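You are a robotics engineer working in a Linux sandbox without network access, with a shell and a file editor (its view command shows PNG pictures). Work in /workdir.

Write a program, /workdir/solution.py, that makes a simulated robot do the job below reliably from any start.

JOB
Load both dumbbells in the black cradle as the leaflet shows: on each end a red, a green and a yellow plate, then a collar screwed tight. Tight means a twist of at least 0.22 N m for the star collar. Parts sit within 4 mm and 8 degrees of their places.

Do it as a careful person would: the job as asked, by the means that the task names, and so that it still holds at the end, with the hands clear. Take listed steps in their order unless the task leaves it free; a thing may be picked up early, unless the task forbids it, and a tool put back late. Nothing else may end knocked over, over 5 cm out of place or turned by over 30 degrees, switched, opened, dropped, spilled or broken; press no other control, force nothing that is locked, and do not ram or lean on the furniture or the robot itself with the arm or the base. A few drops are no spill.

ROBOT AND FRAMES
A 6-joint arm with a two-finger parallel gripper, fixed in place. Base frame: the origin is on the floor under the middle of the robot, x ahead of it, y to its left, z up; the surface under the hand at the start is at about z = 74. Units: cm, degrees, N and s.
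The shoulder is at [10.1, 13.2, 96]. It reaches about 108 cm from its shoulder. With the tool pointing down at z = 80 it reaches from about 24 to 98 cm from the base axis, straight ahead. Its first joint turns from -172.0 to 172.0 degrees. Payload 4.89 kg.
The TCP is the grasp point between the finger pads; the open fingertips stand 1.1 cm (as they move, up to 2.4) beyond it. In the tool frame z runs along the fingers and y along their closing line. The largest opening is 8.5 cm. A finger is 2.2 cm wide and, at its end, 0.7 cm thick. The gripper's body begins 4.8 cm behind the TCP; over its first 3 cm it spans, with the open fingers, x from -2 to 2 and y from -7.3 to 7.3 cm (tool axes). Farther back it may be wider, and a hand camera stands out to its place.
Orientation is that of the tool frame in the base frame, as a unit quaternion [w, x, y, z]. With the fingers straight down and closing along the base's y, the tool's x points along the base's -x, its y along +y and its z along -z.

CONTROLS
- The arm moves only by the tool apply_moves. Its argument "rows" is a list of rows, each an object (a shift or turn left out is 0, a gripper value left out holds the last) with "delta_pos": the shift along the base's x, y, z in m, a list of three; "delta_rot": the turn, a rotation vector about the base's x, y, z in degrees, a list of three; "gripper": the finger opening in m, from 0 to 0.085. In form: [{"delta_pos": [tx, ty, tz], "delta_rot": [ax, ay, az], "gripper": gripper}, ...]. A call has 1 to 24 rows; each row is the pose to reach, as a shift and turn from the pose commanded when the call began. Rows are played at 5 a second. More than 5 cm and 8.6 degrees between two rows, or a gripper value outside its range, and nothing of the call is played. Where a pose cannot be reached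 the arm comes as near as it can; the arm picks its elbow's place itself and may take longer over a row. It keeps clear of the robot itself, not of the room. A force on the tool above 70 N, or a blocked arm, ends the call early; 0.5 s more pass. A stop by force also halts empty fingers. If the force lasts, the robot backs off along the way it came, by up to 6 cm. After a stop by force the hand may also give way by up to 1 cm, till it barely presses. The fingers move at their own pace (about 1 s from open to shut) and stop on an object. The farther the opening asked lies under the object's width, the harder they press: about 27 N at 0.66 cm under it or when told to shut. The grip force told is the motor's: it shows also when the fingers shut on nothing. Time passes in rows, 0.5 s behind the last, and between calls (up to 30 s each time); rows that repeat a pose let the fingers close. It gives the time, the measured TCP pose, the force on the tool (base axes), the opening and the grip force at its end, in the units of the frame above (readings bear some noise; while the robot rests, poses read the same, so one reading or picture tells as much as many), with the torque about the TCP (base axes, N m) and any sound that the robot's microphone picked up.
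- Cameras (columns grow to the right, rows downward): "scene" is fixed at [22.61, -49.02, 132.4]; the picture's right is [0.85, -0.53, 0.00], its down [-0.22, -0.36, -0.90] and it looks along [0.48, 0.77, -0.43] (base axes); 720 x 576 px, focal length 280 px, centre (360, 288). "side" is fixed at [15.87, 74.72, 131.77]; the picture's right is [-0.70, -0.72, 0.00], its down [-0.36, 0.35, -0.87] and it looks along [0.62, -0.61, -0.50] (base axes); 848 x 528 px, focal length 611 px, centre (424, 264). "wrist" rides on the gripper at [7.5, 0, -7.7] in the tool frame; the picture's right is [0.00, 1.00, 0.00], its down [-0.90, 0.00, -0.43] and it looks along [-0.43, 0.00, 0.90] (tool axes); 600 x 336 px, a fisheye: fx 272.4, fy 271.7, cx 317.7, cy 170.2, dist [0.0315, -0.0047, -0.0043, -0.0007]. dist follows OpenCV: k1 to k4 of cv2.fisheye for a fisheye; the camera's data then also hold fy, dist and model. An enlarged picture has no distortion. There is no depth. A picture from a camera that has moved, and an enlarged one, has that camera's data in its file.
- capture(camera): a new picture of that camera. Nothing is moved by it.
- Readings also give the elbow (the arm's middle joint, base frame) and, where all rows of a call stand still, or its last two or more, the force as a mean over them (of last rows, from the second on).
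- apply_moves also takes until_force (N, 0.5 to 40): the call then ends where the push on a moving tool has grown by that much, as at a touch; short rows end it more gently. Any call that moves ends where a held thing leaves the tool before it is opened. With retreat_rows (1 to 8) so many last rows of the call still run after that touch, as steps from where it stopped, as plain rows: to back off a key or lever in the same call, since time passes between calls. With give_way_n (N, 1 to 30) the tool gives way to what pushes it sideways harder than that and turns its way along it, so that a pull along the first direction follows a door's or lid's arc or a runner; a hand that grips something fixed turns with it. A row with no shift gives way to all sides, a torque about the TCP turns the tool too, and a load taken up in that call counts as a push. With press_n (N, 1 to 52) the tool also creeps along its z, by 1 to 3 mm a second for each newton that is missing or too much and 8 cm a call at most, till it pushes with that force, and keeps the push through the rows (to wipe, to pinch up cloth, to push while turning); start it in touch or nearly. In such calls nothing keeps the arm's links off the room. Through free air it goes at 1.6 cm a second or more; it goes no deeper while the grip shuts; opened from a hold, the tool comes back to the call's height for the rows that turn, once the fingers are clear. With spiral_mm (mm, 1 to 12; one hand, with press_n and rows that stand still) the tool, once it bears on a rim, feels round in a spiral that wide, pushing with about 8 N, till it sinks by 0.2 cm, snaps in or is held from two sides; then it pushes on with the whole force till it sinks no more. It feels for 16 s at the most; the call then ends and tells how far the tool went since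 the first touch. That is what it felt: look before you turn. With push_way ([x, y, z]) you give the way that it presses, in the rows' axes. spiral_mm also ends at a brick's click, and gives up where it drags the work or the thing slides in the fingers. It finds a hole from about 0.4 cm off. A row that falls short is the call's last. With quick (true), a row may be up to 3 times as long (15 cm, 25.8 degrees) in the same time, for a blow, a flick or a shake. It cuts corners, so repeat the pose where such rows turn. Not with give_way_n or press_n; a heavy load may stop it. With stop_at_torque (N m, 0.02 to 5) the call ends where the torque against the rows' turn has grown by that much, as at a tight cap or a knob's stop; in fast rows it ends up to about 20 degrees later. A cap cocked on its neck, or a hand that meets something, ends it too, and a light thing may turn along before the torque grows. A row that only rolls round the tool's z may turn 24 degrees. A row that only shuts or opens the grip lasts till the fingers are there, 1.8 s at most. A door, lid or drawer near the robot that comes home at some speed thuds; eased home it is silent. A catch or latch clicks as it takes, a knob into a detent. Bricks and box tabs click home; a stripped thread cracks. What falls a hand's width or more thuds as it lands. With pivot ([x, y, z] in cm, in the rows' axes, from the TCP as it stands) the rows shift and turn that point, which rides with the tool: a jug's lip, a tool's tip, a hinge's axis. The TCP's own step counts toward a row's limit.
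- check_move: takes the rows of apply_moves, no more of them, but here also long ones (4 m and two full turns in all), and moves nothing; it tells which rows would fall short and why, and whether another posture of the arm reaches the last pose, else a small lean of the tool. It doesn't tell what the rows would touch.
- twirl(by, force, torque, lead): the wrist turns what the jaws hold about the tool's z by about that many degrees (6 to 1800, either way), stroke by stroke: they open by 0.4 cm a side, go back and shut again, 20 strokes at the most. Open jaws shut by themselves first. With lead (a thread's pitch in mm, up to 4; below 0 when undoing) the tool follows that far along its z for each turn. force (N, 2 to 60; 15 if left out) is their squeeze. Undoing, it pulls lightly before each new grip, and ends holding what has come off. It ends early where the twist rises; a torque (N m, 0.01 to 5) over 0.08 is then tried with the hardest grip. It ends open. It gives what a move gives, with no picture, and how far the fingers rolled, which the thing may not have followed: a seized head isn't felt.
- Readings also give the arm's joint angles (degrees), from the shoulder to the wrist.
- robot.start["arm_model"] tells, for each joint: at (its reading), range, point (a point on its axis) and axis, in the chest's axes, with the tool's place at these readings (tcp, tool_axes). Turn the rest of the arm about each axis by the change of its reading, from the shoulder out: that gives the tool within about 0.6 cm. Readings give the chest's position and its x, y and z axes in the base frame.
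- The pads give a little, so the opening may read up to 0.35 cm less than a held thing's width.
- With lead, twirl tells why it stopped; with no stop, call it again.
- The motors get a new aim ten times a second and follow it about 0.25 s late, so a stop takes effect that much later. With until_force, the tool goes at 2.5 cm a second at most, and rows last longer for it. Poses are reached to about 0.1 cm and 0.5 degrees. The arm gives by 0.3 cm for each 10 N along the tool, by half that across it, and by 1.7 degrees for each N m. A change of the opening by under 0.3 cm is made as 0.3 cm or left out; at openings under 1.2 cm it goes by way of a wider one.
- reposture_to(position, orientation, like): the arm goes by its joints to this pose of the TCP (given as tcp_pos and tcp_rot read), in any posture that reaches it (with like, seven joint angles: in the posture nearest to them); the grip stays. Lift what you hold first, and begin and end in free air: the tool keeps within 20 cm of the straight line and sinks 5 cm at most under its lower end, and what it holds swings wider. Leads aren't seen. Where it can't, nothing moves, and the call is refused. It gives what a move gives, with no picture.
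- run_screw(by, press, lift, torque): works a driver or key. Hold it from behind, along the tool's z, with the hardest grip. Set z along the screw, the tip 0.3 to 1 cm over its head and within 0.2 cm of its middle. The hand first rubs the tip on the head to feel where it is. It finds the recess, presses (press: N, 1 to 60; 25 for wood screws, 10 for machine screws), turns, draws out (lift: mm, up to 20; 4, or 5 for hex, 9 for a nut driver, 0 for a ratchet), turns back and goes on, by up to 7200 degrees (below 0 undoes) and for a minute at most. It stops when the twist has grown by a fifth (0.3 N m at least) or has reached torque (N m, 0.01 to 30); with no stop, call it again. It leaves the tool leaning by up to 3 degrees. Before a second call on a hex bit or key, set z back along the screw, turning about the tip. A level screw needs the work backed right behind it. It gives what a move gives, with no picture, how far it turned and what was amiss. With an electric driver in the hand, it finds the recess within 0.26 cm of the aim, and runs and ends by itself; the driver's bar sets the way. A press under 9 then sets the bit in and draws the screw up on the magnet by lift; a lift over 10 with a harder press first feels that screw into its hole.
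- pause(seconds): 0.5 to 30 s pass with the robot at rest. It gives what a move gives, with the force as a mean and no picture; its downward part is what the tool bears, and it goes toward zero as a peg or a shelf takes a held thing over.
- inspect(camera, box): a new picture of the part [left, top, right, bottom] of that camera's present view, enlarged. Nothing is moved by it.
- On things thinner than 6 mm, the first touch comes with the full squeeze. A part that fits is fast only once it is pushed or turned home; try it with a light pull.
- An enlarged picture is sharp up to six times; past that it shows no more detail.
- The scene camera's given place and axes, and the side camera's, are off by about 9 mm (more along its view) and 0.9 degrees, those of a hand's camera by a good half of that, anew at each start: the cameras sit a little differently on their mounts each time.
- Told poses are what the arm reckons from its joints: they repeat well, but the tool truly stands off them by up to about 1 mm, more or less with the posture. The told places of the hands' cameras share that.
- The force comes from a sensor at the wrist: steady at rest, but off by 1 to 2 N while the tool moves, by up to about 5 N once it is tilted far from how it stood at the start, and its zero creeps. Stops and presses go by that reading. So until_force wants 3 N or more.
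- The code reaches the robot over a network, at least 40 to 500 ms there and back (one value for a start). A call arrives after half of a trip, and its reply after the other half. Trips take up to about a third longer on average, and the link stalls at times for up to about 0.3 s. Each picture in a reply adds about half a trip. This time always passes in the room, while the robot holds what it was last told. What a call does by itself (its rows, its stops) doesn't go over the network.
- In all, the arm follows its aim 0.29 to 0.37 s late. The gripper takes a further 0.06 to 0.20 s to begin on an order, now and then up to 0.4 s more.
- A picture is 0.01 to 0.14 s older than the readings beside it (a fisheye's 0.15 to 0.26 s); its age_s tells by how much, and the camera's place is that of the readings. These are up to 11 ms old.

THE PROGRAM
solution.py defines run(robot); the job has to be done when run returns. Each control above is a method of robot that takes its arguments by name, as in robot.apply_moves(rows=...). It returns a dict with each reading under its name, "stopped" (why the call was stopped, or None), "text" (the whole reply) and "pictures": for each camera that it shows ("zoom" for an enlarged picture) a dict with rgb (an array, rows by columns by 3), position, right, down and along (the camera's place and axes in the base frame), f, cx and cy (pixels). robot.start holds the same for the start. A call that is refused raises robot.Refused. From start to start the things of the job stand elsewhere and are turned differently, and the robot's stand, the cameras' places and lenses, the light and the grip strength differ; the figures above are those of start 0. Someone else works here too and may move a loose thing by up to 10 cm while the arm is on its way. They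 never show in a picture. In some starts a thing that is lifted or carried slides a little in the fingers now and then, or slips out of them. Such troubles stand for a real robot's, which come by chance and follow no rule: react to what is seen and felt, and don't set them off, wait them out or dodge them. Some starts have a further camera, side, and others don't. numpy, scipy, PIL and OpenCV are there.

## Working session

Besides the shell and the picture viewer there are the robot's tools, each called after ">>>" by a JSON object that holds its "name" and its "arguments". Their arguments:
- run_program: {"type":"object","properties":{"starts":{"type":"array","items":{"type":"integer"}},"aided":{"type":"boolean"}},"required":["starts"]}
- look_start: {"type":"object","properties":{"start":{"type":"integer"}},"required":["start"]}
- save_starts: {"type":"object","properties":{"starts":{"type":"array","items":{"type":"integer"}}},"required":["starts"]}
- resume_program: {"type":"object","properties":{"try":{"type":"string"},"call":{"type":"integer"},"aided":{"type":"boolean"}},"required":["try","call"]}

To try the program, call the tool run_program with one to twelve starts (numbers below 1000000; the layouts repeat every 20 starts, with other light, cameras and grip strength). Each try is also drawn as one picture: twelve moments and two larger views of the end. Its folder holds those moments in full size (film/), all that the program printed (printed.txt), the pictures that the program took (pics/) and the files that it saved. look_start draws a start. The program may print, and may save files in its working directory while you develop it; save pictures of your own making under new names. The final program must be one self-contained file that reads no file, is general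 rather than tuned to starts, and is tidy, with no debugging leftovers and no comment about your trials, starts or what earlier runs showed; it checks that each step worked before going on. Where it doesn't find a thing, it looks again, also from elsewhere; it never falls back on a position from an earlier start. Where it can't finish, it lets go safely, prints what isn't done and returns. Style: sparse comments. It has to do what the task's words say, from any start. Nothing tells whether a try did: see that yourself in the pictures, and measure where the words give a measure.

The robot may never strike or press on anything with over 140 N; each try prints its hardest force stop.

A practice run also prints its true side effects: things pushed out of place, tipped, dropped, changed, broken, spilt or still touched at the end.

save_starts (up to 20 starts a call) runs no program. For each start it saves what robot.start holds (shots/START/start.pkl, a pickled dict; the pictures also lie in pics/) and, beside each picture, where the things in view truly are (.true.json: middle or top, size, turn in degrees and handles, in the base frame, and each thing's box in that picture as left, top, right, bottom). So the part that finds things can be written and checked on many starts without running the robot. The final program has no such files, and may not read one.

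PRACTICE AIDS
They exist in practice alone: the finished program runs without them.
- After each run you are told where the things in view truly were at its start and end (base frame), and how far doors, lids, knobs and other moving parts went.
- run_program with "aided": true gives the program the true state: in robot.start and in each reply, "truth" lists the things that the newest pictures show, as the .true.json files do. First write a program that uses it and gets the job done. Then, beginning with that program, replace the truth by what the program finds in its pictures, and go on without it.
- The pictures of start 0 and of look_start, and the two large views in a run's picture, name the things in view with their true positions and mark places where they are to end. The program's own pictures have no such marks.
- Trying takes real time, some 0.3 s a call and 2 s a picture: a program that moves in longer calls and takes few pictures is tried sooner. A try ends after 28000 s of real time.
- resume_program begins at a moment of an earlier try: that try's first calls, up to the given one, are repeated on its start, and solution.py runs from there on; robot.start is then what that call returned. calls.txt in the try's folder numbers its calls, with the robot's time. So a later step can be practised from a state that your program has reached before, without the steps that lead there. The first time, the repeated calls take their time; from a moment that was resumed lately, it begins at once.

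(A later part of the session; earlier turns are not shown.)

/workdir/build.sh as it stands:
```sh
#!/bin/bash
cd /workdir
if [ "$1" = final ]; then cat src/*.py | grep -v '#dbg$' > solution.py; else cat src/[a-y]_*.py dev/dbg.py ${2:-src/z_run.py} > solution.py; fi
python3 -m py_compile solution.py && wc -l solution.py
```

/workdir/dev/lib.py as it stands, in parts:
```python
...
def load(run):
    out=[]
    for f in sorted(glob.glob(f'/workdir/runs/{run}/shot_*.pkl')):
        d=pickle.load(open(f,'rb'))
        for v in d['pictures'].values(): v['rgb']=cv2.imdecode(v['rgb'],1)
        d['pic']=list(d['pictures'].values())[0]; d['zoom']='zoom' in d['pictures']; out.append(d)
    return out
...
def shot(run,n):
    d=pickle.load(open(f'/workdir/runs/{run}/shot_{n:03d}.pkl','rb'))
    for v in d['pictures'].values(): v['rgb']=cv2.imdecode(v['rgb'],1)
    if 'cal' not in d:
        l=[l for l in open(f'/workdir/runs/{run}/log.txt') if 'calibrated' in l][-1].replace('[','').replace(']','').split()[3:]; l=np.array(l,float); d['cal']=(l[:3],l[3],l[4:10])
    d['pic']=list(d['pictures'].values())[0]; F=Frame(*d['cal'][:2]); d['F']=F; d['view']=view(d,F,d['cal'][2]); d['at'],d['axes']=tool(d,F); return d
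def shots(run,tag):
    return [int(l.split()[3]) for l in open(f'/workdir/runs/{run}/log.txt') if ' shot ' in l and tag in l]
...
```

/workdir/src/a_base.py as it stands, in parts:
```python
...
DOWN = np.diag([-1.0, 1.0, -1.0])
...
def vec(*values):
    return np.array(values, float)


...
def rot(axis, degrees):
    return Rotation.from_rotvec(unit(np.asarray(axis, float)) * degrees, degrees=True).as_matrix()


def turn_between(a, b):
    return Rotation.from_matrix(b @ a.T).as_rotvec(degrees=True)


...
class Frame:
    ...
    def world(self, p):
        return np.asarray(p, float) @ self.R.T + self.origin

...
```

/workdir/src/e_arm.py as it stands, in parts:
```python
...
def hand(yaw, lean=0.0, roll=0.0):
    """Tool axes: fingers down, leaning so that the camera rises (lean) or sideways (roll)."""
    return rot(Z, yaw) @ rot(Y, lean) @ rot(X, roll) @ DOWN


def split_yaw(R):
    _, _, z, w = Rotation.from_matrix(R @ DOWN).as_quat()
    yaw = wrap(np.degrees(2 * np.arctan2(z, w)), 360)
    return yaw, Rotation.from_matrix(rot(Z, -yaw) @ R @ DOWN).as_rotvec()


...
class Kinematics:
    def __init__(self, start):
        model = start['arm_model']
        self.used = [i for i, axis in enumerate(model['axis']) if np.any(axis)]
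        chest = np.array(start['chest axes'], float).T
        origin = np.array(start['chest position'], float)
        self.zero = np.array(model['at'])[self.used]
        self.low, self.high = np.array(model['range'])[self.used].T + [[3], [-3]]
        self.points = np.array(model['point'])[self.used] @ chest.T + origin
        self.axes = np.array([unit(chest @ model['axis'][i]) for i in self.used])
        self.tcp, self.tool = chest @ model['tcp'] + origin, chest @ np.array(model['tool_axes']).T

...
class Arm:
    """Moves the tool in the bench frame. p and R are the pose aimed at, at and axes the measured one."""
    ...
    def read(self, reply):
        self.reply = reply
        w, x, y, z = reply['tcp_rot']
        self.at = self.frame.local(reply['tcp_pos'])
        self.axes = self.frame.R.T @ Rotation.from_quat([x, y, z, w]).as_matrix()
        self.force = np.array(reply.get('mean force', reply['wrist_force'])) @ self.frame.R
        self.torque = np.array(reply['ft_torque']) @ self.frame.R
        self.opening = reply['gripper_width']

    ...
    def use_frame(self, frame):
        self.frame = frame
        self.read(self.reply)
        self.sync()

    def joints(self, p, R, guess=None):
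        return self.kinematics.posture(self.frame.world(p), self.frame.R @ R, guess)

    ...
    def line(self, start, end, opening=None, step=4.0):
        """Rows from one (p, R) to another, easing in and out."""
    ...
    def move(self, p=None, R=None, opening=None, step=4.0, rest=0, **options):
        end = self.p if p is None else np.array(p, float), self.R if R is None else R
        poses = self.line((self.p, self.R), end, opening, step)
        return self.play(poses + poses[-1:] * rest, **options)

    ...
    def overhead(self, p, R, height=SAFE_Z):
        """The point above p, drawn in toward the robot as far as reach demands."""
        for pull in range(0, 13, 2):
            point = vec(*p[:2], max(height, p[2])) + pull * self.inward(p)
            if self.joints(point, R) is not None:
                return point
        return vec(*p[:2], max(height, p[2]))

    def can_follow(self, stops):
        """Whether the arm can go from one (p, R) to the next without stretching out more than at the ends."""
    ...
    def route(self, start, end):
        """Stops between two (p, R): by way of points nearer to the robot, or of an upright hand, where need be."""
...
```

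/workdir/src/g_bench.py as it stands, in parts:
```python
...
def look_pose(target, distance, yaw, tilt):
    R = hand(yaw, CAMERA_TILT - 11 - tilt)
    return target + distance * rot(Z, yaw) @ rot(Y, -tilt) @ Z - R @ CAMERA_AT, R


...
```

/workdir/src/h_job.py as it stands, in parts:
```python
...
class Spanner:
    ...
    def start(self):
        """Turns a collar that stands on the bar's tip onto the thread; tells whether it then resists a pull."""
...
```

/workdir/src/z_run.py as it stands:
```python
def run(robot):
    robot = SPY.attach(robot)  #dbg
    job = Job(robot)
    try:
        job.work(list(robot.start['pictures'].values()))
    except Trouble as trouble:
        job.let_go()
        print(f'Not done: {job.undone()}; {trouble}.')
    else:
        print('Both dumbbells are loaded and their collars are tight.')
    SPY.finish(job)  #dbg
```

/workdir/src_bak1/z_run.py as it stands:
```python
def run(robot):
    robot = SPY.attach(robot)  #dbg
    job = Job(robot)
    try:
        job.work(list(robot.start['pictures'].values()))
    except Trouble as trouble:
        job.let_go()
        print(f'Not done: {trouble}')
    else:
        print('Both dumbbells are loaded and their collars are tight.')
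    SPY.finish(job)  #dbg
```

>>> {"name": "run_program", "arguments": {"starts": [9,7,10,18], "aided": true}}

```text
start 9: the program ran to its end; ended at 3200 s after 1443 calls; force stops 0; side effects: none; picture: runs/019_start9/film.png
truly, at the start (base frame, cm): dumbbell bar middle [67.1, 33.1, 76.1], turned 176.0 degrees; large red plate middle [91.5, 44.1, 80.3], turned 0.0 degrees; medium green plate middle [91.5, 48.5, 79.6], turned 0.0 degrees; small yellow plate middle [91.5, 39.7, 78.6], turned 0.0 degrees; large red plate middle [91.5, 26.5, 80.3], turned 0.0 degrees; medium green plate middle [91.5, 35.3, 79.6], turned 0.0 degrees; small yellow plate middle [91.5, 30.9, 78.6], turned 0.0 degrees; dumbbell bar middle [74.3, -16.3, 76.1], turned 72.0 degrees; large red plate middle [91.5, -21.3, 80.3], turned 0.0 degrees; medium green plate middle [91.5, -16.9, 79.6], turned 0.0 degrees; small yellow plate middle [91.5, -12.5, 78.6], turned 0.0 degrees; large red plate middle [91.5, -25.7, 80.3], turned 0.0 degrees; medium green plate middle [91.5, -30.1, 79.6], turned 0.0 degrees; small yellow plate middle [91.5, -34.5, 78.6], turned 0.0 degrees; star collar middle [102.3, -3.9, 74.9], turned -83.0 degrees; star collar middle [82.9, 18.3, 74.9], turned -177.0 degrees
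truly, at the end (base frame, cm): dumbbell bar middle [77.0, 6.9, 84.5], turned 180.0 degrees; large red plate middle [76.9, 14.4, 84.5], turned 180.0 degrees; medium green plate middle [76.9, 15.7, 84.5], turned 180.0 degrees; small yellow plate middle [76.9, 16.9, 84.5], turned 180.0 degrees; large red plate middle [90.9, 14.3, 84.5], turned 180.0 degrees; medium green plate middle [90.9, 15.7, 84.4], turned 180.0 degrees; small yellow plate middle [90.9, 16.9, 84.5], turned 180.0 degrees; dumbbell bar middle [91.0, 6.8, 84.5], turned 180.0 degrees; large red plate middle [90.9, -0.7, 84.5], turned -180.0 degrees; medium green plate middle [90.9, -2.0, 84.5], turned -180.0 degrees; small yellow plate middle [90.9, -3.2, 84.5], turned -180.0 degrees; large red plate middle [76.9, -0.6, 84.5], turned -180.0 degrees; medium green plate middle [76.9, -2.0, 84.5], turned -180.0 degrees; small yellow plate middle [76.9, -3.2, 84.5], turned -180.0 degrees; star collar middle [77.0, -4.6, 84.5], turned -180.0 degrees; star collar middle [91.0, 18.3, 84.5], turned -180.0 degrees
Both dumbbells are loaded and their collars are tight.

start 7: the program ran to its end; ended at 2797 s after 1372 calls; force stops 0; side effects: none; picture: runs/019_start7/film.png
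truly, at the start (base frame, cm): dumbbell bar middle [65.6, 14.2, 76.1], turned 159.0 degrees; large red plate middle [86.5, 29.1, 80.3], turned 0.0 degrees; medium green plate middle [86.5, 33.5, 79.6], turned 0.0 degrees; small yellow plate middle [86.5, 24.7, 78.6], turned 0.0 degrees; large red plate middle [86.5, 11.5, 80.3], turned 0.0 degrees; medium green plate middle [86.5, 20.3, 79.6], turned 0.0 degrees; small yellow plate middle [86.5, 15.9, 78.6], turned 0.0 degrees; dumbbell bar middle [65.2, -35.7, 76.1], turned 88.0 degrees; large red plate middle [86.5, -36.3, 80.3], turned 0.0 degrees; medium green plate middle [86.5, -31.9, 79.6], turned 0.0 degrees; small yellow plate middle [86.5, -27.5, 78.6], turned 0.0 degrees; large red plate middle [86.5, -40.7, 80.3], turned 0.0 degrees; medium green plate middle [86.5, -45.1, 79.6], turned 0.0 degrees; small yellow plate middle [86.5, -49.5, 78.6], turned 0.0 degrees; star collar middle [59.4, -12.2, 74.9], turned -30.0 degrees; star collar middle [84.3, 4.9, 74.9], turned 163.0 degrees
truly, at the end (base frame, cm): dumbbell bar middle [72.0, -8.2, 84.5], turned 180.0 degrees; large red plate middle [71.9, -0.7, 84.5], turned 180.0 degrees; medium green plate middle [71.9, 0.6, 84.5], turned 180.0 degrees; small yellow plate middle [71.9, 1.8, 84.5], turned 180.0 degrees; large red plate middle [86.0, -0.7, 84.4], turned 0.0 degrees; medium green plate middle [86.0, 0.6, 84.4], turned 180.0 degrees; small yellow plate middle [86.0, 1.8, 84.4], turned 180.0 degrees; dumbbell bar middle [86.0, -8.2, 84.5], turned 180.0 degrees; large red plate middle [85.9, -15.7, 84.5], turned 180.0 degrees; medium green plate middle [85.9, -17.1, 84.5], turned 180.0 degrees; small yellow plate middle [85.9, -18.3, 84.5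], turned 180.0 degrees; large red plate middle [71.9, -15.7, 84.5], turned 180.0 degrees; medium green plate middle [71.9, -17.1, 84.5], turned 180.0 degrees; small yellow plate middle [71.9, -18.3, 84.5], turned -180.0 degrees; star collar middle [72.0, -19.7, 84.5], turned 180.0 degrees; star collar middle [72.0, 3.3, 84.5], turned 0.0 degrees
Both dumbbells are loaded and their collars are tight.

start 10: the program ran to its end; ended at 1277 s after 584 calls; force stops 0; side effects: none; picture: runs/019_start10/film.png
truly, at the start (base frame, cm): dumbbell bar middle [63.7, -29.7, 76.1], turned 131.0 degrees; large red plate middle [81.8, -33.5, 80.3], turned 0.0 degrees; medium green plate middle [84.9, -30.4, 79.6], turned 0.0 degrees; small yellow plate middle [78.6, -36.6, 78.6], turned 0.0 degrees; large red plate middle [69.3, -45.9, 80.3], turned 0.0 degrees; medium green plate middle [75.5, -39.7, 79.6], turned 0.0 degrees; small yellow plate middle [72.4, -42.8, 78.6], turned 0.0 degrees; dumbbell bar middle [24.4, -69.7, 76.1], turned 65.0 degrees; large red plate middle [35.5, -79.7, 80.3], turned 0.0 degrees; medium green plate middle [38.6, -76.6, 79.6], turned 0.0 degrees; small yellow plate middle [41.7, -73.5, 78.6], turned 0.0 degrees; large red plate middle [32.4, -82.9, 80.3], turned 0.0 degrees; medium green plate middle [29.3, -86.0, 79.6], turned 0.0 degrees; small yellow plate middle [26.2, -89.1, 78.6], turned 0.0 degrees; star collar middle [34.5, -52.9, 74.9], turned -91.0 degrees; star collar middle [69.7, -58.4, 74.9], turned -107.0 degrees
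truly, at the end (base frame, cm): dumbbell bar middle [45.1, -49.7, 84.5], turned -45.0 degrees; large red plate middle [50.4, -44.3, 84.4], turned 135.0 degrees; medium green plate middle [51.3, -43.4, 84.4], turned 135.0 degrees; small yellow plate middle [78.6, -36.6, 78.6], turned 0.0 degrees; large red plate middle [60.3, -54.3, 84.4], turned 135.0 degrees; medium green plate middle [61.2, -53.3, 84.4], turned 135.0 degrees; small yellow plate middle [14.2, -58.1, 74.5], turned 178.0 degrees; dumbbell bar middle [55.0, -59.6, 84.5], turned -45.0 degrees; large red plate middle [49.7, -64.9, 84.4], turned -45.0 degrees; medium green plate middle [48.7, -65.8, 84.4], turned 135.0 degrees; small yellow plate middle [41.7, -73.5, 78.6], turned 0.0 degrees; large red plate middle [39.8, -54.9, 84.4], turned 135.0 degrees; medium green plate middle [38.8, -55.9, 84.4], turned 135.0 degrees; small yellow plate middle [26.2, -89.1, 78.6], turned 0.0 degrees; star collar middle [47.2, -34.8, 74.9], turned -136.0 degrees; star collar middle [65.7, -16.4, 74.9], turned -105.0 degrees
Not done: 0 bar(s) to lay in, 4 plate(s) to load, 4 collar(s) to tighten; the arm fell short.

start 18: the program ran to its end; ended at 2770 s after 1387 calls; force stops 0; side effects: none; picture: runs/019_start18/film.png
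truly, at the start (base frame, cm): dumbbell bar middle [65.1, 27.9, 76.1], turned 173.0 degrees; large red plate middle [86.5, 39.1, 80.3], turned 0.0 degrees; medium green plate middle [86.5, 43.5, 79.6], turned 0.0 degrees; small yellow plate middle [86.5, 34.7, 78.6], turned 0.0 degrees; large red plate middle [86.5, 21.5, 80.3], turned 0.0 degrees; medium green plate middle [86.5, 30.3, 79.6], turned 0.0 degrees; small yellow plate middle [86.5, 25.9, 78.6], turned 0.0 degrees; dumbbell bar middle [60.3, -27.8, 76.1], turned 96.0 degrees; large red plate middle [86.5, -26.3, 80.3], turned 0.0 degrees; medium green plate middle [86.5, -21.9, 79.6], turned 0.0 degrees; small yellow plate middle [86.5, -17.5, 78.6], turned 0.0 degrees; large red plate middle [86.5, -30.7, 80.3], turned 0.0 degrees; medium green plate middle [86.5, -35.1, 79.6], turned 0.0 degrees; small yellow plate middle [86.5, -39.5, 78.6], turned 0.0 degrees; star collar middle [75.8, -18.4, 74.9], turned -11.0 degrees; star collar middle [83.0, 14.5, 74.9], turned -151.0 degrees
truly, at the end (base frame, cm): dumbbell bar middle [72.0, 2.0, 84.5], turned -180.0 degrees; large red plate middle [71.9, 9.5, 84.5], turned -180.0 degrees; medium green plate middle [71.9, 10.8, 84.5], turned -180.0 degrees; small yellow plate middle [71.9, 12.0, 84.5], turned 180.0 degrees; large red plate middle [86.0, 9.5, 84.4], turned 180.0 degrees; medium green plate middle [86.0, 10.8, 84.4], turned 180.0 degrees; small yellow plate middle [86.0, 12.0, 84.4], turned 180.0 degrees; dumbbell bar middle [86.0, 2.0, 84.5], turned 180.0 degrees; large red plate middle [85.9, -5.5, 84.5], turned -180.0 degrees; medium green plate middle [85.9, -6.9, 84.4], turned -180.0 degrees; small yellow plate middle [85.9, -8.1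, 84.5], turned -180.0 degrees; large red plate middle [72.0, -5.5, 84.6], turned 180.0 degrees; medium green plate middle [72.0, -6.9, 84.6], turned 180.0 degrees; small yellow plate middle [72.0, -8.1, 84.6], turned 180.0 degrees; star collar middle [86.0, -9.5, 84.5], turned 180.0 degrees; star collar middle [72.0, -9.5, 84.5], turned 0.0 degrees
Both dumbbells are loaded and their collars are tight.
```

```bash
cd /workdir; grep -v "shot\|cradled\|racks\| stack" runs/019_start10/log.txt | awk '$1>=330' | cut -c1-200 | head -70
```

```text
 332  724.0 plate in hand [0.31 -0.09 0.09] 0.89 T bench [-7.07 -15.08 10.73] tool [0.75 0.04 4.51] yaw 64.0 tilt 91
 337  733.8 feel_in [0.00 0.00 0.00] 0.95 1.45 [-2.01 -4.22 0.28]
 340  741.6 feel_in [-0.10 0.00 0.01] 1.88 1.45 [-0.20 -0.21 -0.25]
 341  744.5 home 0.32 11.01 [0.08 -0.63 -4.29] T bench [-7.21 -10.97 10.73] tool [0.81 0.03 4.48] yaw 45.0 tilt 91
 343  748.7 STEP settle (green -1)
 351  766.4 touched (-7.00 -1) 8.70 9.67 [0.69 -7.35 4.33]
 359  783.5 touched (7.00 -1) 8.70 9.66 [1.72 -8.99 3.81]
 360  785.6 STEP settle (green -1)
 363  791.9 STEP load_plate (yellow (7.00 1))
 363  791.9 plate plan [7.50 23.75 4.55] (0.49 12)
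 366  797.1 racked [7.50 23.75 4.55] [7.52 23.87 4.55] [-0.38 0.00 0.57] 0.65
 370  805.7 take 1.08 [0.27 0.47 1.02]
 371  807.7    !! stopped in row 7: the held thing left the tool; the commanded pose is now the measured one | sound: None
 371  807.7 TROUBLE stopped in row 7: the held thing left the tool; the commanded pose is now the measured one
 385  830.6 stray? yellow 0.90 [7.00 28.50 1.00]
 391  847.4 examined yellow [7.33 27.24 3.78] [-0.03 -0.03 1.00] 0.69
 391  847.4 stock () ((0.66 [-15.95 28.15 0.90] -4.49) (0.65 [-16.01 11.83 0.90] 28.29) (0.58 [-16.11 -31.23 0.90] 1.65) (0.54 [-15.87 37.82 0.90] 3.86))
 391  847.4 STEP load_plate (yellow (7.00 1))
 391  847.4 wall [5.58 28.87 5.81] (45.00 [0.00 -0.04 0.00]) [0.00 -2.40 2.02] [-23.00 -28.00 0.55] (0.00 [-0.00 0.00 0.00])
 395  859.2 plate again [7.33 27.24 3.78] [7.19 27.24 3.77] 0.65 T bench [7.19 27.41 3.63] tool [-0.10 -2.11 6.14] yaw -135.0 tilt 0
 400  869.8 feel_in [0.00 0.00 0.00] 1.35 1.10 [-0.32 1.33 0.66]
 401  872.1 wall grip 3.24 [1.97 0.17 1.12]
 411  894.5 set down [-23.00 -25.60 2.57] [0.00 0.01 0.40]
 415  904.2 TROUBLE the arm fell short
 429  928.3 stray? yellow 0.65 [-21.00 -26.50 1.00]
 435  946.6 examined yellow [-23.05 -28.20 0.62] [-0.03 0.00 1.00] 0.70
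 435  946.6 stock () ((0.66 [-15.99 11.79 0.90] 27.81) (0.64 [-16.02 28.05 0.90] -1.12) (0.59 [-16.12 -31.26 0.90] -0.41) (0.49 [-15.90 37.82 0.90] -1.74))
 435  946.6 STEP load_plate (yellow (7.00 1))
 435  946.6 pinch [-27.44 -29.86 0.47] (-68.36 [1.60 -0.02 -0.00]) [0.00 0.00 4.70] True
 436  951.1 TROUBLE the arm fell short
 450  974.9 stray? yellow 0.65 [-21.00 -26.50 1.00]
 456  992.8 examined yellow [-23.01 -28.20 0.62] [-0.03 0.00 1.00] 0.74
 456  992.8 stock () ((0.67 [-16.02 11.80 0.90] 27.67) (0.65 [-16.06 28.22 0.90] -2.85) (0.61 [-16.08 -31.25 0.90] 1.43) (0.51 [-15.91 37.90 0.90] -3.10))
 456  992.8 STEP load_plate (yellow (7.00 1))
 456  992.8 pinch [-27.59 -30.66 0.50] (-60.88 [1.59 -0.02 -0.00]) [0.00 0.00 5.20] True
 457  997.2 TROUBLE the arm fell short
 471 1021.0 stray? yellow 0.68 [-21.00 -26.50 1.00]
 477 1038.9 examined yellow [-23.05 -28.20 0.65] [-0.03 0.00 1.00] 0.73
 477 1038.9 stock () ((0.68 [-16.00 11.82 0.90] 27.74) (0.67 [-15.93 28.14 0.90] -5.53) (0.60 [-15.96 -31.38 0.90] 0.69) (0.54 [-15.96 37.88 0.90] 0.36))
 477 1038.9 STEP load_plate (yellow (7.00 1))
 477 1038.9 pinch [-27.47 -29.79 0.53] (-69.57 [1.60 -0.02 -0.00]) [0.00 0.00 4.70] True
 478 1043.0 TROUBLE the arm fell short
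 492 1067.0 stray? yellow 0.65 [-21.00 -26.50 1.00]
 498 1084.9 examined yellow [-23.05 -28.20 0.65] [-0.03 0.00 1.00] 0.72
 498 1084.9 stock () ((0.66 [-15.96 11.80 0.90] -31.88) (0.65 [-15.94 28.03 0.90] -2.25) (0.62 [-16.18 -31.29 0.90] 0.97) (0.53 [-15.83 37.83 0.90] 0.86))
 498 1084.9 STEP load_plate (yellow (7.00 1))
 498 1084.9 pinch [-27.65 -30.63 0.53] (-61.48 [1.59 -0.02 -0.00]) [0.00 0.00 5.20] True
 499 1089.4 TROUBLE the arm fell short
 513 1113.2 stray? yellow 0.66 [-21.00 -26.50 1.00]
 519 1131.5 examined yellow [-23.03 -28.22 0.62] [-0.03 0.00 1.00] 0.68
 519 1131.5 stock () ((0.69 [-16.00 11.80 0.90] -32.09) (0.63 [-15.94 28.16 0.90] -4.46) (0.62 [-16.12 -31.26 0.90] 3.19) (0.50 [-15.86 37.84 0.90] 4.00))
 519 1131.5 STEP load_plate (yellow (7.00 1))
 519 1131.5 pinch [-27.57 -30.76 0.51] (-59.90 [1.59 -0.02 -0.00]) [0.00 0.00 5.20] True
 520 1136.3 TROUBLE the arm fell short
 534 1160.5 stray? yellow 0.65 [-21.00 -26.50 1.00]
 540 1178.8 examined yellow [-23.02 -28.20 0.64] [-0.02 0.00 1.00] 0.77
 540 1178.8 stock () ((0.69 [-15.94 28.13 0.90] -4.02) (0.67 [-16.00 11.80 0.90] 27.08) (0.59 [-16.08 -31.17 0.90] 1.51) (0.53 [-15.90 37.85 0.90] 2.74))
 540 1178.8 STEP load_plate (yellow (7.00 1))
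 540 1178.8 pinch [-27.63 -30.60 0.54] (-61.69 [1.59 -0.02 -0.00]) [0.00 0.00 5.20] True
 541 1183.4 TROUBLE the arm fell short
 555 1207.3 stray? yellow 0.66 [-21.00 -26.50 1.00]
 561 1225.2 examined yellow [-23.05 -28.20 0.66] [-0.02 0.00 1.00] 0.71
 561 1225.2 stock () ((0.68 [-15.98 11.80 0.90] -32.18) (0.65 [-15.99 28.14 0.90] -2.55) (0.58 [-16.15 -31.27 0.90] 0.26) (0.49 [-15.83 38.25 0.90] 0.36))
 561 1225.2 STEP load_plate (yellow (7.00 1))
 561 1225.2 pinch [-27.59 -30.73 0.56] (-60.01 [1.59 -0.02 -0.00]) [0.00 0.00 5.20] True
 562 1230.4 TROUBLE the arm fell short
 576 1254.4 stray? yellow 0.65 [-21.00 -26.50 1.00]
 582 1272.9 examined yellow [-23.06 -28.20 0.66] [-0.02 0.00 1.00] 0.75
 582 1272.9 stock () ((0.67 [-15.93 28.14 0.90] -4.79) (0.66 [-15.96 11.81 0.90] 27.04) (0.60 [-16.11 -31.27 0.90] 1.04) (0.54 [-15.92 37.86 0.90] 0.54))
 584 1276.8 END
```

```bash
cd /workdir && for s in 7 9 18; do echo == $s; grep "wrench\|UNDO\|TROUBLE\|!!\|resume\|length\|gap\|drag" runs/019_start$s/log.txt | grep -v shot| sed 's/T bench.*//' | cut -c1-170; grep -c feel_in runs/019_start$s/log.txt; done
```

```text
== 7
  38   78.3 drag [5.33 13.00 0.90] [-9.66 2.59 0.00] (-154.38 [0.17 0.70 -0.00])
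  89  192.7 TROUBLE a bar has been moved
 282  579.5    !! stopped in row 6: the held thing left the tool; the commanded pose is now the measured one | sound: None
 282  579.5 TROUBLE stopped in row 6: the held thing left the tool; the commanded pose is now the measured one
 601 1230.8 wrench 11.37 [-0.01 -0.02 -0.02 0.09 0.28 0.54 0.30 0.45] 0.57 5.15
 614 1257.1 collar gap 0.00
 694 1478.2 wrench 11.31 [-0.00 0.04 0.11 0.41 0.46 0.31 0.31 0.26] 0.41 5.15 
 707 1505.0 collar gap -0.08
 791 1736.2 wrench 11.77 [0.05 0.05 0.04 0.23 0.54 0.32 0.56 0.20] 0.70 5.15
 803 1761.3 collar gap 0.01
 882 1982.8 wrench 11.77 [0.06 0.07 0.48 0.36 0.38 0.41 0.34 0.36] 0.44 5.15 
 894 2007.7 collar gap -0.00
 899 2016.2 length 7.00 21.19 {Plate(colour='red', radius=5.75, thick=1.4, seat=7.5, release=7.5, tips=2.8): np.float64(7.035075105647049), Plate(colour='green', radius=4
 903 2021.6 length -7.00 21.23 {Plate(colour='red', radius=5.75, thick=1.4, seat=7.5, release=7.5, tips=2.8): np.float64(7.03690237886087), Plate(colour='green', radius=4
 960 2104.4 UNDO (7.00 1) [0.22 -0.03 -0.04 -0.24 -0.16 -0.24 -0.28 -0.12 -0.22 -0.26 -0.36 -0.32 -0.14 -0.13 -0.05 -0.08 -0.05 -0.10 -0.03 -0.09] 9.81
1022 2196.5 UNDO (-7.00 1) [-0.14 -0.29 -0.26 -0.26 -0.06 -0.09 -0.06 -0.07 -0.04 0.01 -0.04 -0.09 -0.06 -0.05 -0.07 -0.18 -0.10 -0.04 -0.01 -0.06] 10.90
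1083 2287.2 UNDO (7.00 -1) [-0.16 -0.29 0.01 -0.07 -0.03 -0.03 -0.03 -0.08 -0.04 -0.04 -0.09 -0.06 0.10 -0.07 0.00 -0.09 -0.11 -0.11 -0.01 -0.12] 15.32
1145 2379.1 UNDO (-7.00 -1) [-0.02 -0.24 -0.18 -0.11 -0.02 -0.08 -0.01 0.01 -0.00 -0.03 -0.06 -0.00 0.00 0.00 -0.06 0.00 0.01 -0.08 -0.01 0.00] 16.85
1149 2385.6 resume test
1149 2385.6 STEP resume_collar ((7.00 1))
1158 2405.2 collar gap 0.04
1183 2447.3 wrench 11.21 [0.28 0.15 0.14 0.06 -0.03 -0.01 0.36 0.37] 0.80 5.15
1202 2475.0 wrench 11.21 [0.31 0.42 0.24 0.47 0.27 0.47 0.35 0.56] 0.62 5.23
1215 2501.8 collar gap 0.00
1215 2501.8 STEP resume_collar ((-7.00 1))
1226 2523.9 collar gap 0.02
1251 2565.0 wrench 11.26 [-0.06 0.06 0.08 0.49 0.36 0.31 0.39 0.27] 0.39 5.15 
1264 2591.8 collar gap -0.03
1264 2591.8 STEP resume_collar ((7.00 -1))
1273 2610.3 collar gap 0.07
1300 2659.7 wrench 11.73 [0.43 0.31 0.52 0.33 0.51 0.35 0.48 0.39] 0.59 5.11
1313 2686.2 collar gap 0.01
1313 2686.2 STEP resume_collar ((-7.00 -1))
1322 2704.7 collar gap 0.06
1349 2753.8 wrench 11.81 [0.30 0.42 0.32 0.50 0.30 0.46 0.25 0.59] 0.50 5.11 
1362 2780.3 collar gap 0.03
1367 2788.9 length 7.00 21.21 {Plate(colour='red', radius=5.75, thick=1.4, seat=7.5, release=7.5, tips=2.8): np.float64(7.08158195953264), Plate(colour='green', radius=4.
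1371 2794.3 length -7.00 21.23 {Plate(colour='red', radius=5.75, thick=1.4, seat=7.5, release=7.5, tips=2.8): np.float64(7.078498576391427), Plate(colour='green', radius=
29
== 9
 597 1343.2 wrench 11.38 [-0.01 0.10 0.07 0.04 0.14] 0.66 5.11 
 610 1365.5 wrench 11.38 [0.08 0.07 0.08 0.13 0.02] 0.76 5.69 
 623 1388.3 wrench 11.38 [0.14 0.08 -0.06 0.06 0.09] 0.80 5.21 
 636 1411.3 wrench 11.38 [0.47 0.38 0.55 0.38 0.43] 0.80 5.59 
 649 1442.9 collar gap -0.10
 727 1668.0 wrench 11.27 [0.09 0.14 0.11 0.12 0.14 0.04 0.14 0.15] 0.48 5.16
 746 1699.4 wrench 11.27 [0.02 0.16 0.07 0.18 0.66 0.39 0.44 0.33] 0.46 5.16
 760 1731.0 collar gap -0.08
 858 2004.8 wrench 11.74 [0.39 0.38 0.37 0.29 0.37 0.43 0.26 0.48] 0.78 5.16
 871 2033.5 collar gap 0.05
 952 2278.5 wrench 11.81 [0.09 0.03 -0.04 0.22 0.43 0.35 0.45 0.21] 0.80 5.21 
 965 2309.8 collar gap 0.03
 970 2319.2 length 7.00 21.23 {Plate(colour='red', radius=5.75, thick=1.4, seat=7.5, release=7.5, tips=2.8): np.float64(7.125138239706396), Plate(colour='green', radius=4
 974 2325.7 length -7.00 21.26 {Plate(colour='red', radius=5.75, thick=1.4, seat=7.5, release=7.5, tips=2.8): np.float64(7.070768402082194), Plate(colour='green', radius=
1026 2413.0 UNDO (7.00 1) [-0.11 -0.17 -0.07 0.05 0.01 -0.06 -0.07 0.02 -0.03 0.07 0.04 0.01 0.05 -0.03 -0.01 -0.00 -0.15 0.03 -0.10 -0.07] 7.05
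1088 2518.3 UNDO (-7.00 1) [0.08 -0.17 -0.36 -0.25 -0.04 -0.11 -0.09 -0.02 0.18 0.03 -0.01 -0.03 -0.01 -0.02 -0.04 -0.07 -0.06 -0.11 -0.12 -0.04] 13.29
1150 2623.4 UNDO (7.00 -1) [-0.01 -0.20 -0.27 -0.36 -0.33 -0.23 -0.15 -0.07 0.01 -0.03 0.01 -0.10 -0.04 -0.07 -0.06 -0.04 -0.05 -0.01 -0.16 0.02] 15.67
1212 2727.2 UNDO (-7.00 -1) [-0.02 -0.28 -0.16 -0.03 -0.16 -0.17 -0.10 -0.08 -0.19 -0.12 -0.16 -0.08 -0.18 -0.04 -0.14 -0.07 -0.05 -0.08 -0.18 -0.04] 17.49
1216 2734.5 resume test
1216 2734.5 STEP resume_collar ((7.00 1))
1225 2756.1 collar gap -0.02
1242 2786.7 wrench 11.31 [0.00 0.14 0.08 0.00 0.07] 0.80 5.11 
1255 2809.0 wrench 11.31 [0.13 0.07 0.31 0.43 0.34] 0.80 5.71 
1268 2832.1 wrench 11.31 [0.10 0.23 0.48 0.33 0.52] 0.80 5.16 
1285 2868.9 collar gap -0.11
1285 2868.9 STEP resume_collar ((-7.00 1))
1294 2890.2 collar gap -0.05
1317 2929.9 wrench 11.31 [0.12 -0.01 0.41 0.29 0.41 0.34 0.47 0.42] 0.55 5.16
1330 2959.9 collar gap -0.07
1330 2959.9 STEP resume_collar ((7.00 -1))
1341 2983.4 collar gap 0.07
1368 3039.2 wrench 11.77 [0.27 0.29 0.27 0.34 0.20 0.38 0.34 0.44] 0.73 5.21
1384 3073.1 collar gap 0.05
1384 3073.1 STEP resume_collar ((-7.00 -1))
1393 3094.0 collar gap 0.09
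1420 3150.2 wrench 11.76 [0.29 0.30 0.39 0.30 0.51 0.30 0.43 0.31] 0.80 5.23 
1433 3180.8 collar gap 0.07
1438 3190.3 length 7.00 21.22 {Plate(colour='red', radius=5.75, thick=1.4, seat=7.5, release=7.5, tips=2.8): np.float64(7.102988007370543), Plate(colour='green', radius=4
1442 3196.7 length -7.00 21.24 {Plate(colour='red', radius=5.75, thick=1.4, seat=7.5, release=7.5, tips=2.8): np.float64(7.189627808641336), Plate(colour='green', radius=
18
== 18
 494 1030.7 wrench 11.43 [0.02 0.04 0.06 0.05 0.08 0.09 0.05 0.00] 0.53 5.11
 513 1058.3 wrench 11.43 [0.04 0.02 -0.03 0.04 -0.04 0.20 0.37 0.32] 0.65 5.17
 532 1085.6 wrench 11.43 [0.38 0.24 0.33 0.30 0.34 0.28 0.48 0.35] 0.80 5.63
 545 1113.4 collar gap -0.16
 621 1317.1 wrench 11.35 [-0.03 -0.01 0.05 -0.02 0.06 0.02 0.03 0.03] 0.51 5.17
 640 1344.4 wrench 11.35 [0.08 0.02 0.06 0.08 0.05 0.07 -0.01 -0.07] 0.52 5.17
 659 1371.7 wrench 11.35 [0.04 0.01 0.09 0.26 0.36 0.30 0.50 0.32] 0.63 5.27
 671 1397.6 collar gap -0.14
 754 1628.1 wrench 11.65 [0.22 0.15 0.19 0.25 0.43 0.15 0.32 0.20] 0.80 5.24 
 773 1655.8 wrench 11.65 [0.33 0.36 0.42 0.37 0.41 0.18 0.32 0.36] 0.80 5.44 
 786 1683.1 collar gap 0.15
 866 1901.3 wrench 11.89 [0.03 0.04 0.32 0.30 0.35 0.32 0.41 0.32] 0.80 5.17 
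 878 1927.2 collar gap 0.13
 883 1935.9 length 7.00 21.24 {Plate(colour='red', radius=5.75, thick=1.4, seat=7.5, release=7.5, tips=2.8): np.float64(7.278658250070928), Plate(colour='green', radius=4
 887 1941.6 length -7.00 21.22 {Plate(colour='red', radius=5.75, thick=1.4, seat=7.5, release=7.5, tips=2.8): np.float64(7.084088588288949), Plate(colour='green', radius=
 942 2022.9 UNDO (7.00 1) [-0.24 -0.35 -0.37 -0.06 -0.06 -0.00 -0.04 -0.07 -0.01 -0.09 -0.07 -0.02 -0.01 -0.07 0.01 0.06 -0.03 0.06 0.05 0.03] 7.58
1004 2116.1 UNDO (-7.00 1) [-0.07 -0.24 -0.20 -0.20 -0.28 -0.13 -0.10 -0.05 -0.07 -0.04 -0.02 -0.02 -0.02 -0.06 -0.10 -0.06 -0.07 -0.05 -0.03 -0.14] 13.56
1066 2209.7 UNDO (7.00 -1) [0.14 0.03 -0.17 -0.22 -0.30 -0.16 -0.22 -0.13 -0.02 -0.25 -0.23 -0.22 -0.19 -0.14 -0.07 -0.12 -0.23 -0.32 -0.32 -0.28] 1.61
1128 2302.5 UNDO (-7.00 -1) [-0.04 -0.02 -0.04 0.02 -0.03 -0.00 -0.03 -0.06 0.00 -0.12 -0.06 -0.07 -0.08 0.01 -0.09 -0.02 -0.04 -0.07 -0.01 -0.04] 10.04
1132 2309.1 resume test
1132 2309.1 STEP resume_collar ((7.00 1))
1140 2327.2 collar gap -0.11
1163 2363.2 wrench 11.54 [-0.01 0.02 0.29 0.24 0.18 0.23 0.27 0.07] 0.80 4.91
1182 2391.9 wrench 11.54 [0.17 0.02 -0.07 -0.13 -0.04 0.05 0.21 0.08] 0.80 5.11
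1201 2419.8 wrench 11.54 [0.32 0.37 0.25 0.11 -0.02 0.00 0.26 0.10] 0.80 5.17
1220 2448.1 wrench 11.54 [0.39 0.30 0.41 0.39 0.43 0.30 0.36 0.39] 0.79 5.20
1232 2473.2 collar gap -0.19
1232 2473.2 STEP resume_collar ((-7.00 1))
1241 2492.9 collar gap -0.13
1264 2528.0 wrench 11.35 [0.07 0.36 0.49 0.41 0.42 0.30 0.43 0.34] 0.64 5.27
1276 2554.0 collar gap -0.18
1276 2554.0 STEP resume_collar ((7.00 -1))
1286 2574.1 collar gap 0.14
1313 2623.0 wrench 11.52 [0.27 0.27 0.42 0.31 0.29 0.39 0.21 0.43] 0.80 5.47 
1326 2650.1 collar gap 0.11
1326 2650.1 STEP resume_collar ((-7.00 -1))
1336 2670.3 collar gap 0.17
1365 2727.2 wrench 11.71 [0.35 0.29 0.56 0.30 0.40 0.29 0.43 0.38] 0.51 5.17 
1377 2752.6 collar gap 0.13
1382 2761.3 length 7.00 21.24 {Plate(colour='red', radius=5.75, thick=1.4, seat=7.5, release=7.5, tips=2.8): np.float64(7.280080514598394), Plate(colour='green', radius=4
1386 2766.9 length -7.00 21.28 {Plate(colour='red', radius=5.75, thick=1.4, seat=7.5, release=7.5, tips=2.8): np.float64(7.305895456187454), Plate(colour='green', radius=
16
```

```bash
cd /workdir && ls runs/019_start10 | grep -v shot_; grep -v near runs/019_start10/replies.txt | awk '($1>=411 && $1<=417) || ($1>=434 && $1<=438)' | cut -c1-200; sed -n '414,416p;436,437p' runs/019_start10/calls.txt | cut -c1-600; python3 - <<'EOF'
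import pickle
s=pickle.load(open('/workdir/runs/019_start10/start.pkl','rb'))
print(s['arm_model']); print(s['chest position'], s['joint angles'] if 'joint angles' in s else s.keys())
EOF
```

```text
calls.txt
film
film.png
log.txt
pics
printed.txt
replies.txt
solution.py
start.pkl
411 apply_moves {'rows': 3} t 894.5 p [15.9, -56.49, 76.84] F [-1.2, 1.0, 2.4] [-1.39, 1.14, 2.3] T [-0.13, -0.21, 0.01] w 3.21 | None | None
412 apply_moves {'rows': 4} t 897.0 p [15.9, -56.48, 76.85] F [-0.9, -0.1, 0.2] [-0.86, -0.1, -0.02] T [0.02, -0.09, 0.0] w 4.16 | None | None
413 apply_moves {'rows': 7} t 899.3 p [15.87, -56.51, 80.7] F [-0.2, -0.2, -0.3] None T [0.04, 0.01, -0.01] w 4.16 | None | None
414 apply_moves {'rows': 6} t 901.5 p [15.86, -56.47, 96.87] F [-0.2, 0.1, 0.3] None T [-0.01, 0.0, -0.01] w 4.16 | None | None
415 apply_moves {'rows': 14} t 904.2 p [6.43, -61.6, 100.01] F [0.0, -0.5, 1.7] None T [0.09, 0.11, 0.03] w 8.53 | None | None
416 apply_moves {'rows': 4} t 905.9 p [6.44, -61.61, 100.04] F [-0.3, -0.4, 1.6] [-0.17, -0.33, 1.33] T [0.07, 0.06, 0.02] w 8.53 | None | None
417 apply_moves {'rows': 2} t 907.1 p [6.38, -61.62, 100.28] F [0.2, -0.5, 1.7] None T [0.09, 0.15, 0.01] w 8.53 | None | None
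434 apply_moves {'rows': 14} t 946.6 p [21.78, -47.54, 101.22] F [-0.3, 0.1, -0.4] [-0.47, 0.11, -0.35] T [-0.03, 0.0, -0.01] w 8.53 | None | None
435 inspect {'camera': 'wrist', 'box': [190, 0, 446, 230]} t None p None F None None T None w None | None | None
436 apply_moves {'rows': 15} t 951.1 p [15.98, -48.99, 99.91] F [0.7, -0.2, 1.2] None T [0.12, 0.18, -0.07] w 2.73 | None | None
437 apply_moves {'rows': 4} t 953.0 p [15.94, -49.02, 99.91] F [0.9, -0.3, 0.6] [1.05, -0.19, 0.71] T [0.09, 0.17, -0.08] w 3.51 | None | None
438 apply_moves {'rows': 2} t 954.1 p [15.8, -48.85, 100.09] F [-0.2, -0.2, 0.6] None T [0.08, 0.03, -0.02] w 3.51 | None | None
414 901.5 s apply_moves
415 904.2 s apply_moves
416 905.9 s apply_moves
436 951.1 s apply_moves
437 953.0 s apply_moves
{'at': [-111.84, -4.67, 0.0, 109.41, 105.01, 90.03, -112.01], 'range': [[-170.0, 170.0], [-95.0, 112.0], [0.0, 0.0], [2.0, 164.0], [-66.0, 273.0], [-170.0, 170.0], [-175.0, 175.0]], 'point': [[6.0, 0.0, 0.0], [18.81, -5.13, 0.0], [18.81, -5.13, 0.0], [7.94, 2.95, 42.36], [-6.17, -32.24, 32.38], [5.62, -36.96, 32.38], [1.88, -46.28, 22.43]], 'axis': [[0.0, 0.0, 1.0], [0.9282, -0.3721, 0.0], [0.0, 0.0, 0.0], [0.9282, -0.3721, 0.0], [-0.9282, 0.3721, 0.0], [0.3721, 0.9282, -0.0046], [-0.0022, -0.0041, -1.0]], 'slides': [False, False, False, False, False, False, False], 'tcp': [1.85, -46.34, 8.22], 'tool_axes': [[-1.0, -0.0029, 0.0022], [-0.0029, 1.0, -0.0041], [-0.0022, -0.0041, -1.0]]}
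[-0.0, -0.01, 96.0] [-111.8, -4.7, 0.0, 109.4, 105.0, 90.0, -112.0]
```

```bash
cd /workdir && grep "bear\|wrench" runs/019_start18/log.txt | grep -v shot | awk '($1>=515 && $1<=532) || ($1>=756 && $1<=773) || ($1>=850 && $1<=866)|| ($1>=1150 && $1<=1182)' | cut -c1-100
```

```text
 525 1076.2    bear 0.30 5.57 0.38
 526 1077.5    bear 0.47 6.40 0.24
 527 1078.9    bear 0.61 5.35 0.33
 528 1080.2    bear 0.78 7.33 0.30
 529 1081.6    bear 0.80 6.24 0.34
 530 1082.9    bear 0.80 8.17 0.28
 531 1084.2    bear 0.80 10.28 0.48
 532 1085.6    bear 0.80 10.21 0.35
 532 1085.6 wrench 11.43 [0.38 0.24 0.33 0.30 0.34 0.28 0.48 0.35] 0.80 5.63
 766 1646.5    bear 0.30 4.22 0.33
 767 1647.8    bear 0.50 6.36 0.36
 768 1649.1    bear 0.64 7.87 0.42
 769 1650.5    bear 0.76 9.27 0.37
 770 1651.8    bear 0.80 6.54 0.41
 771 1653.1    bear 0.80 3.77 0.18
 772 1654.5    bear 0.80 4.64 0.32
 773 1655.8    bear 0.80 6.26 0.36
 773 1655.8 wrench 11.65 [0.33 0.36 0.42 0.37 0.41 0.18 0.32 0.36] 0.80 5.44 T bench [7.07 -11.71 10
 859 1891.9    bear 0.30 5.06 0.03
 860 1893.2    bear 0.48 8.32 0.04
 861 1894.6    bear 0.58 9.86 0.32
 862 1895.9    bear 0.65 8.91 0.30
 863 1897.3    bear 0.74 7.82 0.35
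 864 1898.6    bear 0.80 7.45 0.32
 865 1899.9    bear 0.80 7.48 0.41
 866 1901.3    bear 0.80 8.38 0.32
 866 1901.3 wrench 11.89 [0.03 0.04 0.32 0.30 0.35 0.32 0.41 0.32] 0.80 5.17 T bench [-7.04 -11.90 1
1156 2352.0    bear 0.30 4.88 -0.01
1157 2353.3    bear 0.48 5.50 0.02
1158 2355.3    bear 0.65 1.78 0.29
1159 2356.6    bear 0.80 5.05 0.24
1160 2358.5    bear 0.80 2.20 0.18
1161 2359.9    bear 0.80 1.62 0.23
1162 2361.2    bear 0.80 0.72 0.27
1163 2363.2    bear 0.80 -5.59 0.07
1163 2363.2 wrench 11.54 [-0.01 0.02 0.29 0.24 0.18 0.23 0.27 0.07] 0.80 4.91
1175 2382.0    bear 0.30 2.39 0.17
1176 2383.3    bear 0.54 0.45 0.02
1177 2384.7    bear 0.80 0.33 -0.07
1178 2386.6    bear 0.80 0.43 -0.13
1179 2387.9    bear 0.80 0.75 -0.04
1180 2389.3    bear 0.80 1.25 0.05
1181 2390.6    bear 0.80 2.11 0.21
1182 2391.9    bear 0.80 -4.61 0.08
1182 2391.9 wrench 11.54 [0.17 0.02 -0.07 -0.13 -0.04 0.05 0.21 0.08] 0.80 5.11
```

```bash
cd /workdir && cat dev/ex10.py | head -30; grep calibrated runs/019_start10/log.txt; cat > dev/t32.py <<'EOF'
exec(open('/workdir/dev/lib.py').read())
class Fk: pass
f=Fk(); f.start=pickle.load(open('runs/019_start10/start.pkl','rb'))
arm=Arm(f); d=shot('019_start10',shots('019_start10','examine')[5]); arm.use_frame(d['F'])
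print(d['call'],d['at'],d['state']['joint angles'])
def show(start,end):
    stops=arm.route(start,end); print('route',[(s[0],split_yaw(s[1])) for s in stops], arm.can_follow([start,*stops]))
    q=None
    for a,b in zip([start,*stops],stops):
        for p,R,_ in arm.line(a,b):
            q=arm.joints(p,R,q); print(p,arm.frame.world(p),q)
R=rot(Z,-68.36)@Rotation.from_rotvec([1.6,-0.02,0]).as_matrix()@DOWN; p=vec(-27.44,-29.86,0.47)-9*R[:,2]
show((d['at'],d['axes']),(arm.overhead(p,R),R))
p,R=look_pose(vec(-23,-28,3),36,70,38)
show((vec(-23,-25.6,23),hand(0)),(p,R))
EOF
python3 dev/t32.py
```

```text
def run(robot):
    robot=SPY.attach(robot)
    job=Job(robot); arm,bench=job.arm,job.bench
    bench.locate(list(robot.start['pictures'].values()))
    rng=np.random.default_rng(int(arm.frame.origin[0]*1000)%9999)
    def drop(name,h,step):
        for cam in('wrist','scene'):
            robot.capture(camera=cam)
            T=[(np.linalg.norm(arm.frame.local(t['centre'])-arm.at),k) for k,t in enumerate(SPY.truth) if name in t['name']]
            if T and min(T)[0]<7: break
        else: T=None
        p0=arm.p.copy(); n=int(h/step+0.5); w=arm.opening+0.8
        poses=[(p0+Z*step*(k+1),arm.R,None if k<n-1 else w) for k in range(n+2)]
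        arm.play(poses); arm.sync(); arm.read(robot.pause(seconds=2))
        if T:
            t=SPY.truth[min(T)[1]]; note('DROP',t['name'],float(h),p0,'->',arm.frame.local(t['centre']),t['yaw'],t['tilt'])
        arm.go(vec(*arm.p[:2],max(arm.p[2],SAFE_Z)))
    go=arm.go
    class Got(Exception): pass
    take=job.take
    def take2(*a):
        take(*a); raise Got()
    job.take=take2
    for plate,p in list(bench.racked):
        bench.racked=[(plate,p)]+[r for r in bench.racked if r[1] is not p]; bench.stale=False
        keep=bench.racked; bench.racked=[keep[0]]
        try: job.fetch_plate(plate,(7,int(np.sign(p[1]))))
        except Got: drop('plate',rng.uniform(3,10),3)
        except Trouble as t: note('T',t); job.let_go()
        bench.racked=keep
  12   24.5 calibrated [50.26 -54.62 73.89] -44.65 [-0.07 -0.32 -0.81 0.15 -0.10 0.60] 0.95
  22   40.5 calibrated [50.25 -54.62 73.87] -44.94 [-0.03 -0.33 -0.82 0.14 -0.21 0.87] 0.97
435 [-25.16 -15.1   27.35] [-80.9, -3.5, 0.0, 121.4, 137.5, 102.7, 31.7]
route [(array([-35.84, -33.07,  23.  ]), (np.float64(-68.35999999993163), array([ 1.6 , -0.02, -0.  ])))] True
[-25.54 -15.74  27.19] [ 21.06 -47.72 101.06] [-83.8   -4.61 122.89 139.45  98.55  29.33]
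[-26.3  -17.03  26.88] [ 19.61 -48.09 100.75] [-89.85  -6.47 125.68 142.34  89.84  24.81]
[-27.07 -18.31  26.57] [ 18.16 -48.46 100.44] [-96.15  -7.72 128.08 144.09  80.81  20.31]
[-27.83 -19.59  26.26] [ 16.72 -48.83 100.13] [-102.47   -8.28  130.05  144.7    71.72   15.68]
[-28.59 -20.88  25.95] [ 15.27 -49.2   99.82] [-108.58   -8.06  131.53  144.1    62.84   10.76]
[-29.36 -22.16  25.64] [ 13.82 -49.57  99.51] [-114.26   -7.08  132.46  142.19   54.42    5.37]
[-30.12 -23.44  25.33] [ 12.37 -49.94  99.2 ] [-119.35   -5.39  132.78  138.72   46.65   -0.74]
[-30.88 -24.73  25.02] [ 10.93 -50.31  98.89] [-123.75   -3.1   132.39  133.34   39.68   -7.85]
[-31.65 -26.01  24.71] [  9.48 -50.68  98.58] [-127.44   -0.32  131.17  125.55   33.63  -16.39]
[-32.41 -27.3   24.4 ] [  8.03 -51.05  98.27] [-130.45    2.93  128.91  114.76   28.6   -26.86]
[-33.17 -28.58  24.09] [  6.59 -51.42  97.96] [-132.84    6.87  125.35  100.58   24.78  -39.72]
[-33.93 -29.86  23.78] [  5.14 -51.79  97.65] [-134.68   11.9   120.31   83.36   22.38  -54.94]
[-34.7  -31.15  23.47] [  3.69 -52.16  97.34] [-136.02   18.25  114.05   64.72   21.58  -71.47]
[-35.46 -32.43  23.16] [  2.24 -52.53  97.03] [-136.93   25.57  107.29   47.03   22.35  -87.4 ]
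[-35.84 -33.07  23.  ] [  1.52 -52.72  96.87] [-137.23   29.37  103.96   39.07   23.26  -94.63]
route [(array([-27.18, -39.48,  27.3 ]), (np.float64(69.99999999993), array([ 0.  , -0.41,  0.  ])))] True
[-23.19 -26.23  23.2 ] [ 15.31 -56.81  97.07] [-94.54  13.49 100.86 115.    89.15 -52.76]
[-23.57 -27.49  23.59] [ 14.15 -57.43  97.46] [-96.51  13.21 100.9  115.66  87.2  -61.05]
[-23.95 -28.75  23.98] [ 12.99 -58.06  97.85] [-98.54  13.19 100.49 115.57  85.   -69.4 ]
[-24.33 -30.02  24.37] [ 11.83 -58.68  98.24] [-100.58   13.47   99.6   114.65   82.69  -77.79]
[-24.71 -31.28  24.76] [ 10.67 -59.31  98.63] [-102.56   14.06   98.17  112.87   80.41  -86.18]
[-25.09 -32.54  25.15] [  9.51 -59.93  99.02] [-104.43   15.01   96.17  110.25   78.29  -94.57]
[-25.47 -33.8   25.54] [  8.35 -60.56  99.41] [-106.14   16.31   93.58  106.82   76.45 -102.91]
[-25.85 -35.06  25.93] [  7.19 -61.18  99.8 ] [-107.65   17.99   90.38  102.65   75.01 -111.17]
[-26.23 -36.32  26.32] [  6.03 -61.81 100.19] [-108.93   20.03   86.57   97.84   74.04 -119.3 ]
[-26.61 -37.59  26.71] [  4.87 -62.43 100.59] [-109.97   22.45   82.16   92.5    73.59 -127.22]
[-26.99 -38.85  27.1 ] [  3.71 -63.06 100.98] [-110.77   25.22   77.15   86.76   73.7  -134.88]
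[-27.18 -39.48  27.3 ] [  3.13 -63.37 101.17] [-111.1    26.71   74.48   83.78   73.9  -138.62]
```

```bash
cd /workdir && cat > dev/ex13.py <<'EOF'
def run(robot):
    import pickle
    s0=pickle.load(open('/workdir/runs/019_start10/start.pkl','rb')) if False else None
    class Fk: pass
    f=Fk(); f.start=dict(START0); f.Refused=robot.Refused; f.apply_moves=robot.apply_moves
    arm=Arm(f); arm.read(robot.pause(seconds=0.5)); arm.use_frame(Frame((50.25,-54.62,73.87),-44.94))
    if arm.p[1]>-20:
        R=rot(Z,-68.36)@Rotation.from_rotvec([1.6,-0.02,0]).as_matrix()@DOWN; p=vec(-35.84,-33.07,23)
    else: p,R=look_pose(vec(-23,-28,3),36,70,38)
    rows=[{'delta_pos':(arm.frame.R@(q-arm.p)/100).tolist(),'delta_rot':(arm.frame.R@turn_between(arm.R,S)).tolist()} for q,S,_ in arm.line((arm.p,arm.R),(p,R))]
    r=robot.check_move(rows=rows); print({k:v for k,v in r.items() if k!='pictures'})
    arm.move(p,R); print({k:v for k,v in arm.reply.items() if k!='pictures'})
EOF
python3 - <<'EOF'
import pickle
s=pickle.load(open('/workdir/runs/019_start10/start.pkl','rb'))
keep={k:s[k] for k in ('arm_model','chest axes','chest position','tcp_pos','tcp_rot','wrist_force','ft_torque','gripper_width')}
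open('/workdir/dev/ex13.py','a').write('START0='+repr(keep)+'\n')
EOF
./build.sh dbg dev/ex13.py
```

```text
1900 solution.py
```

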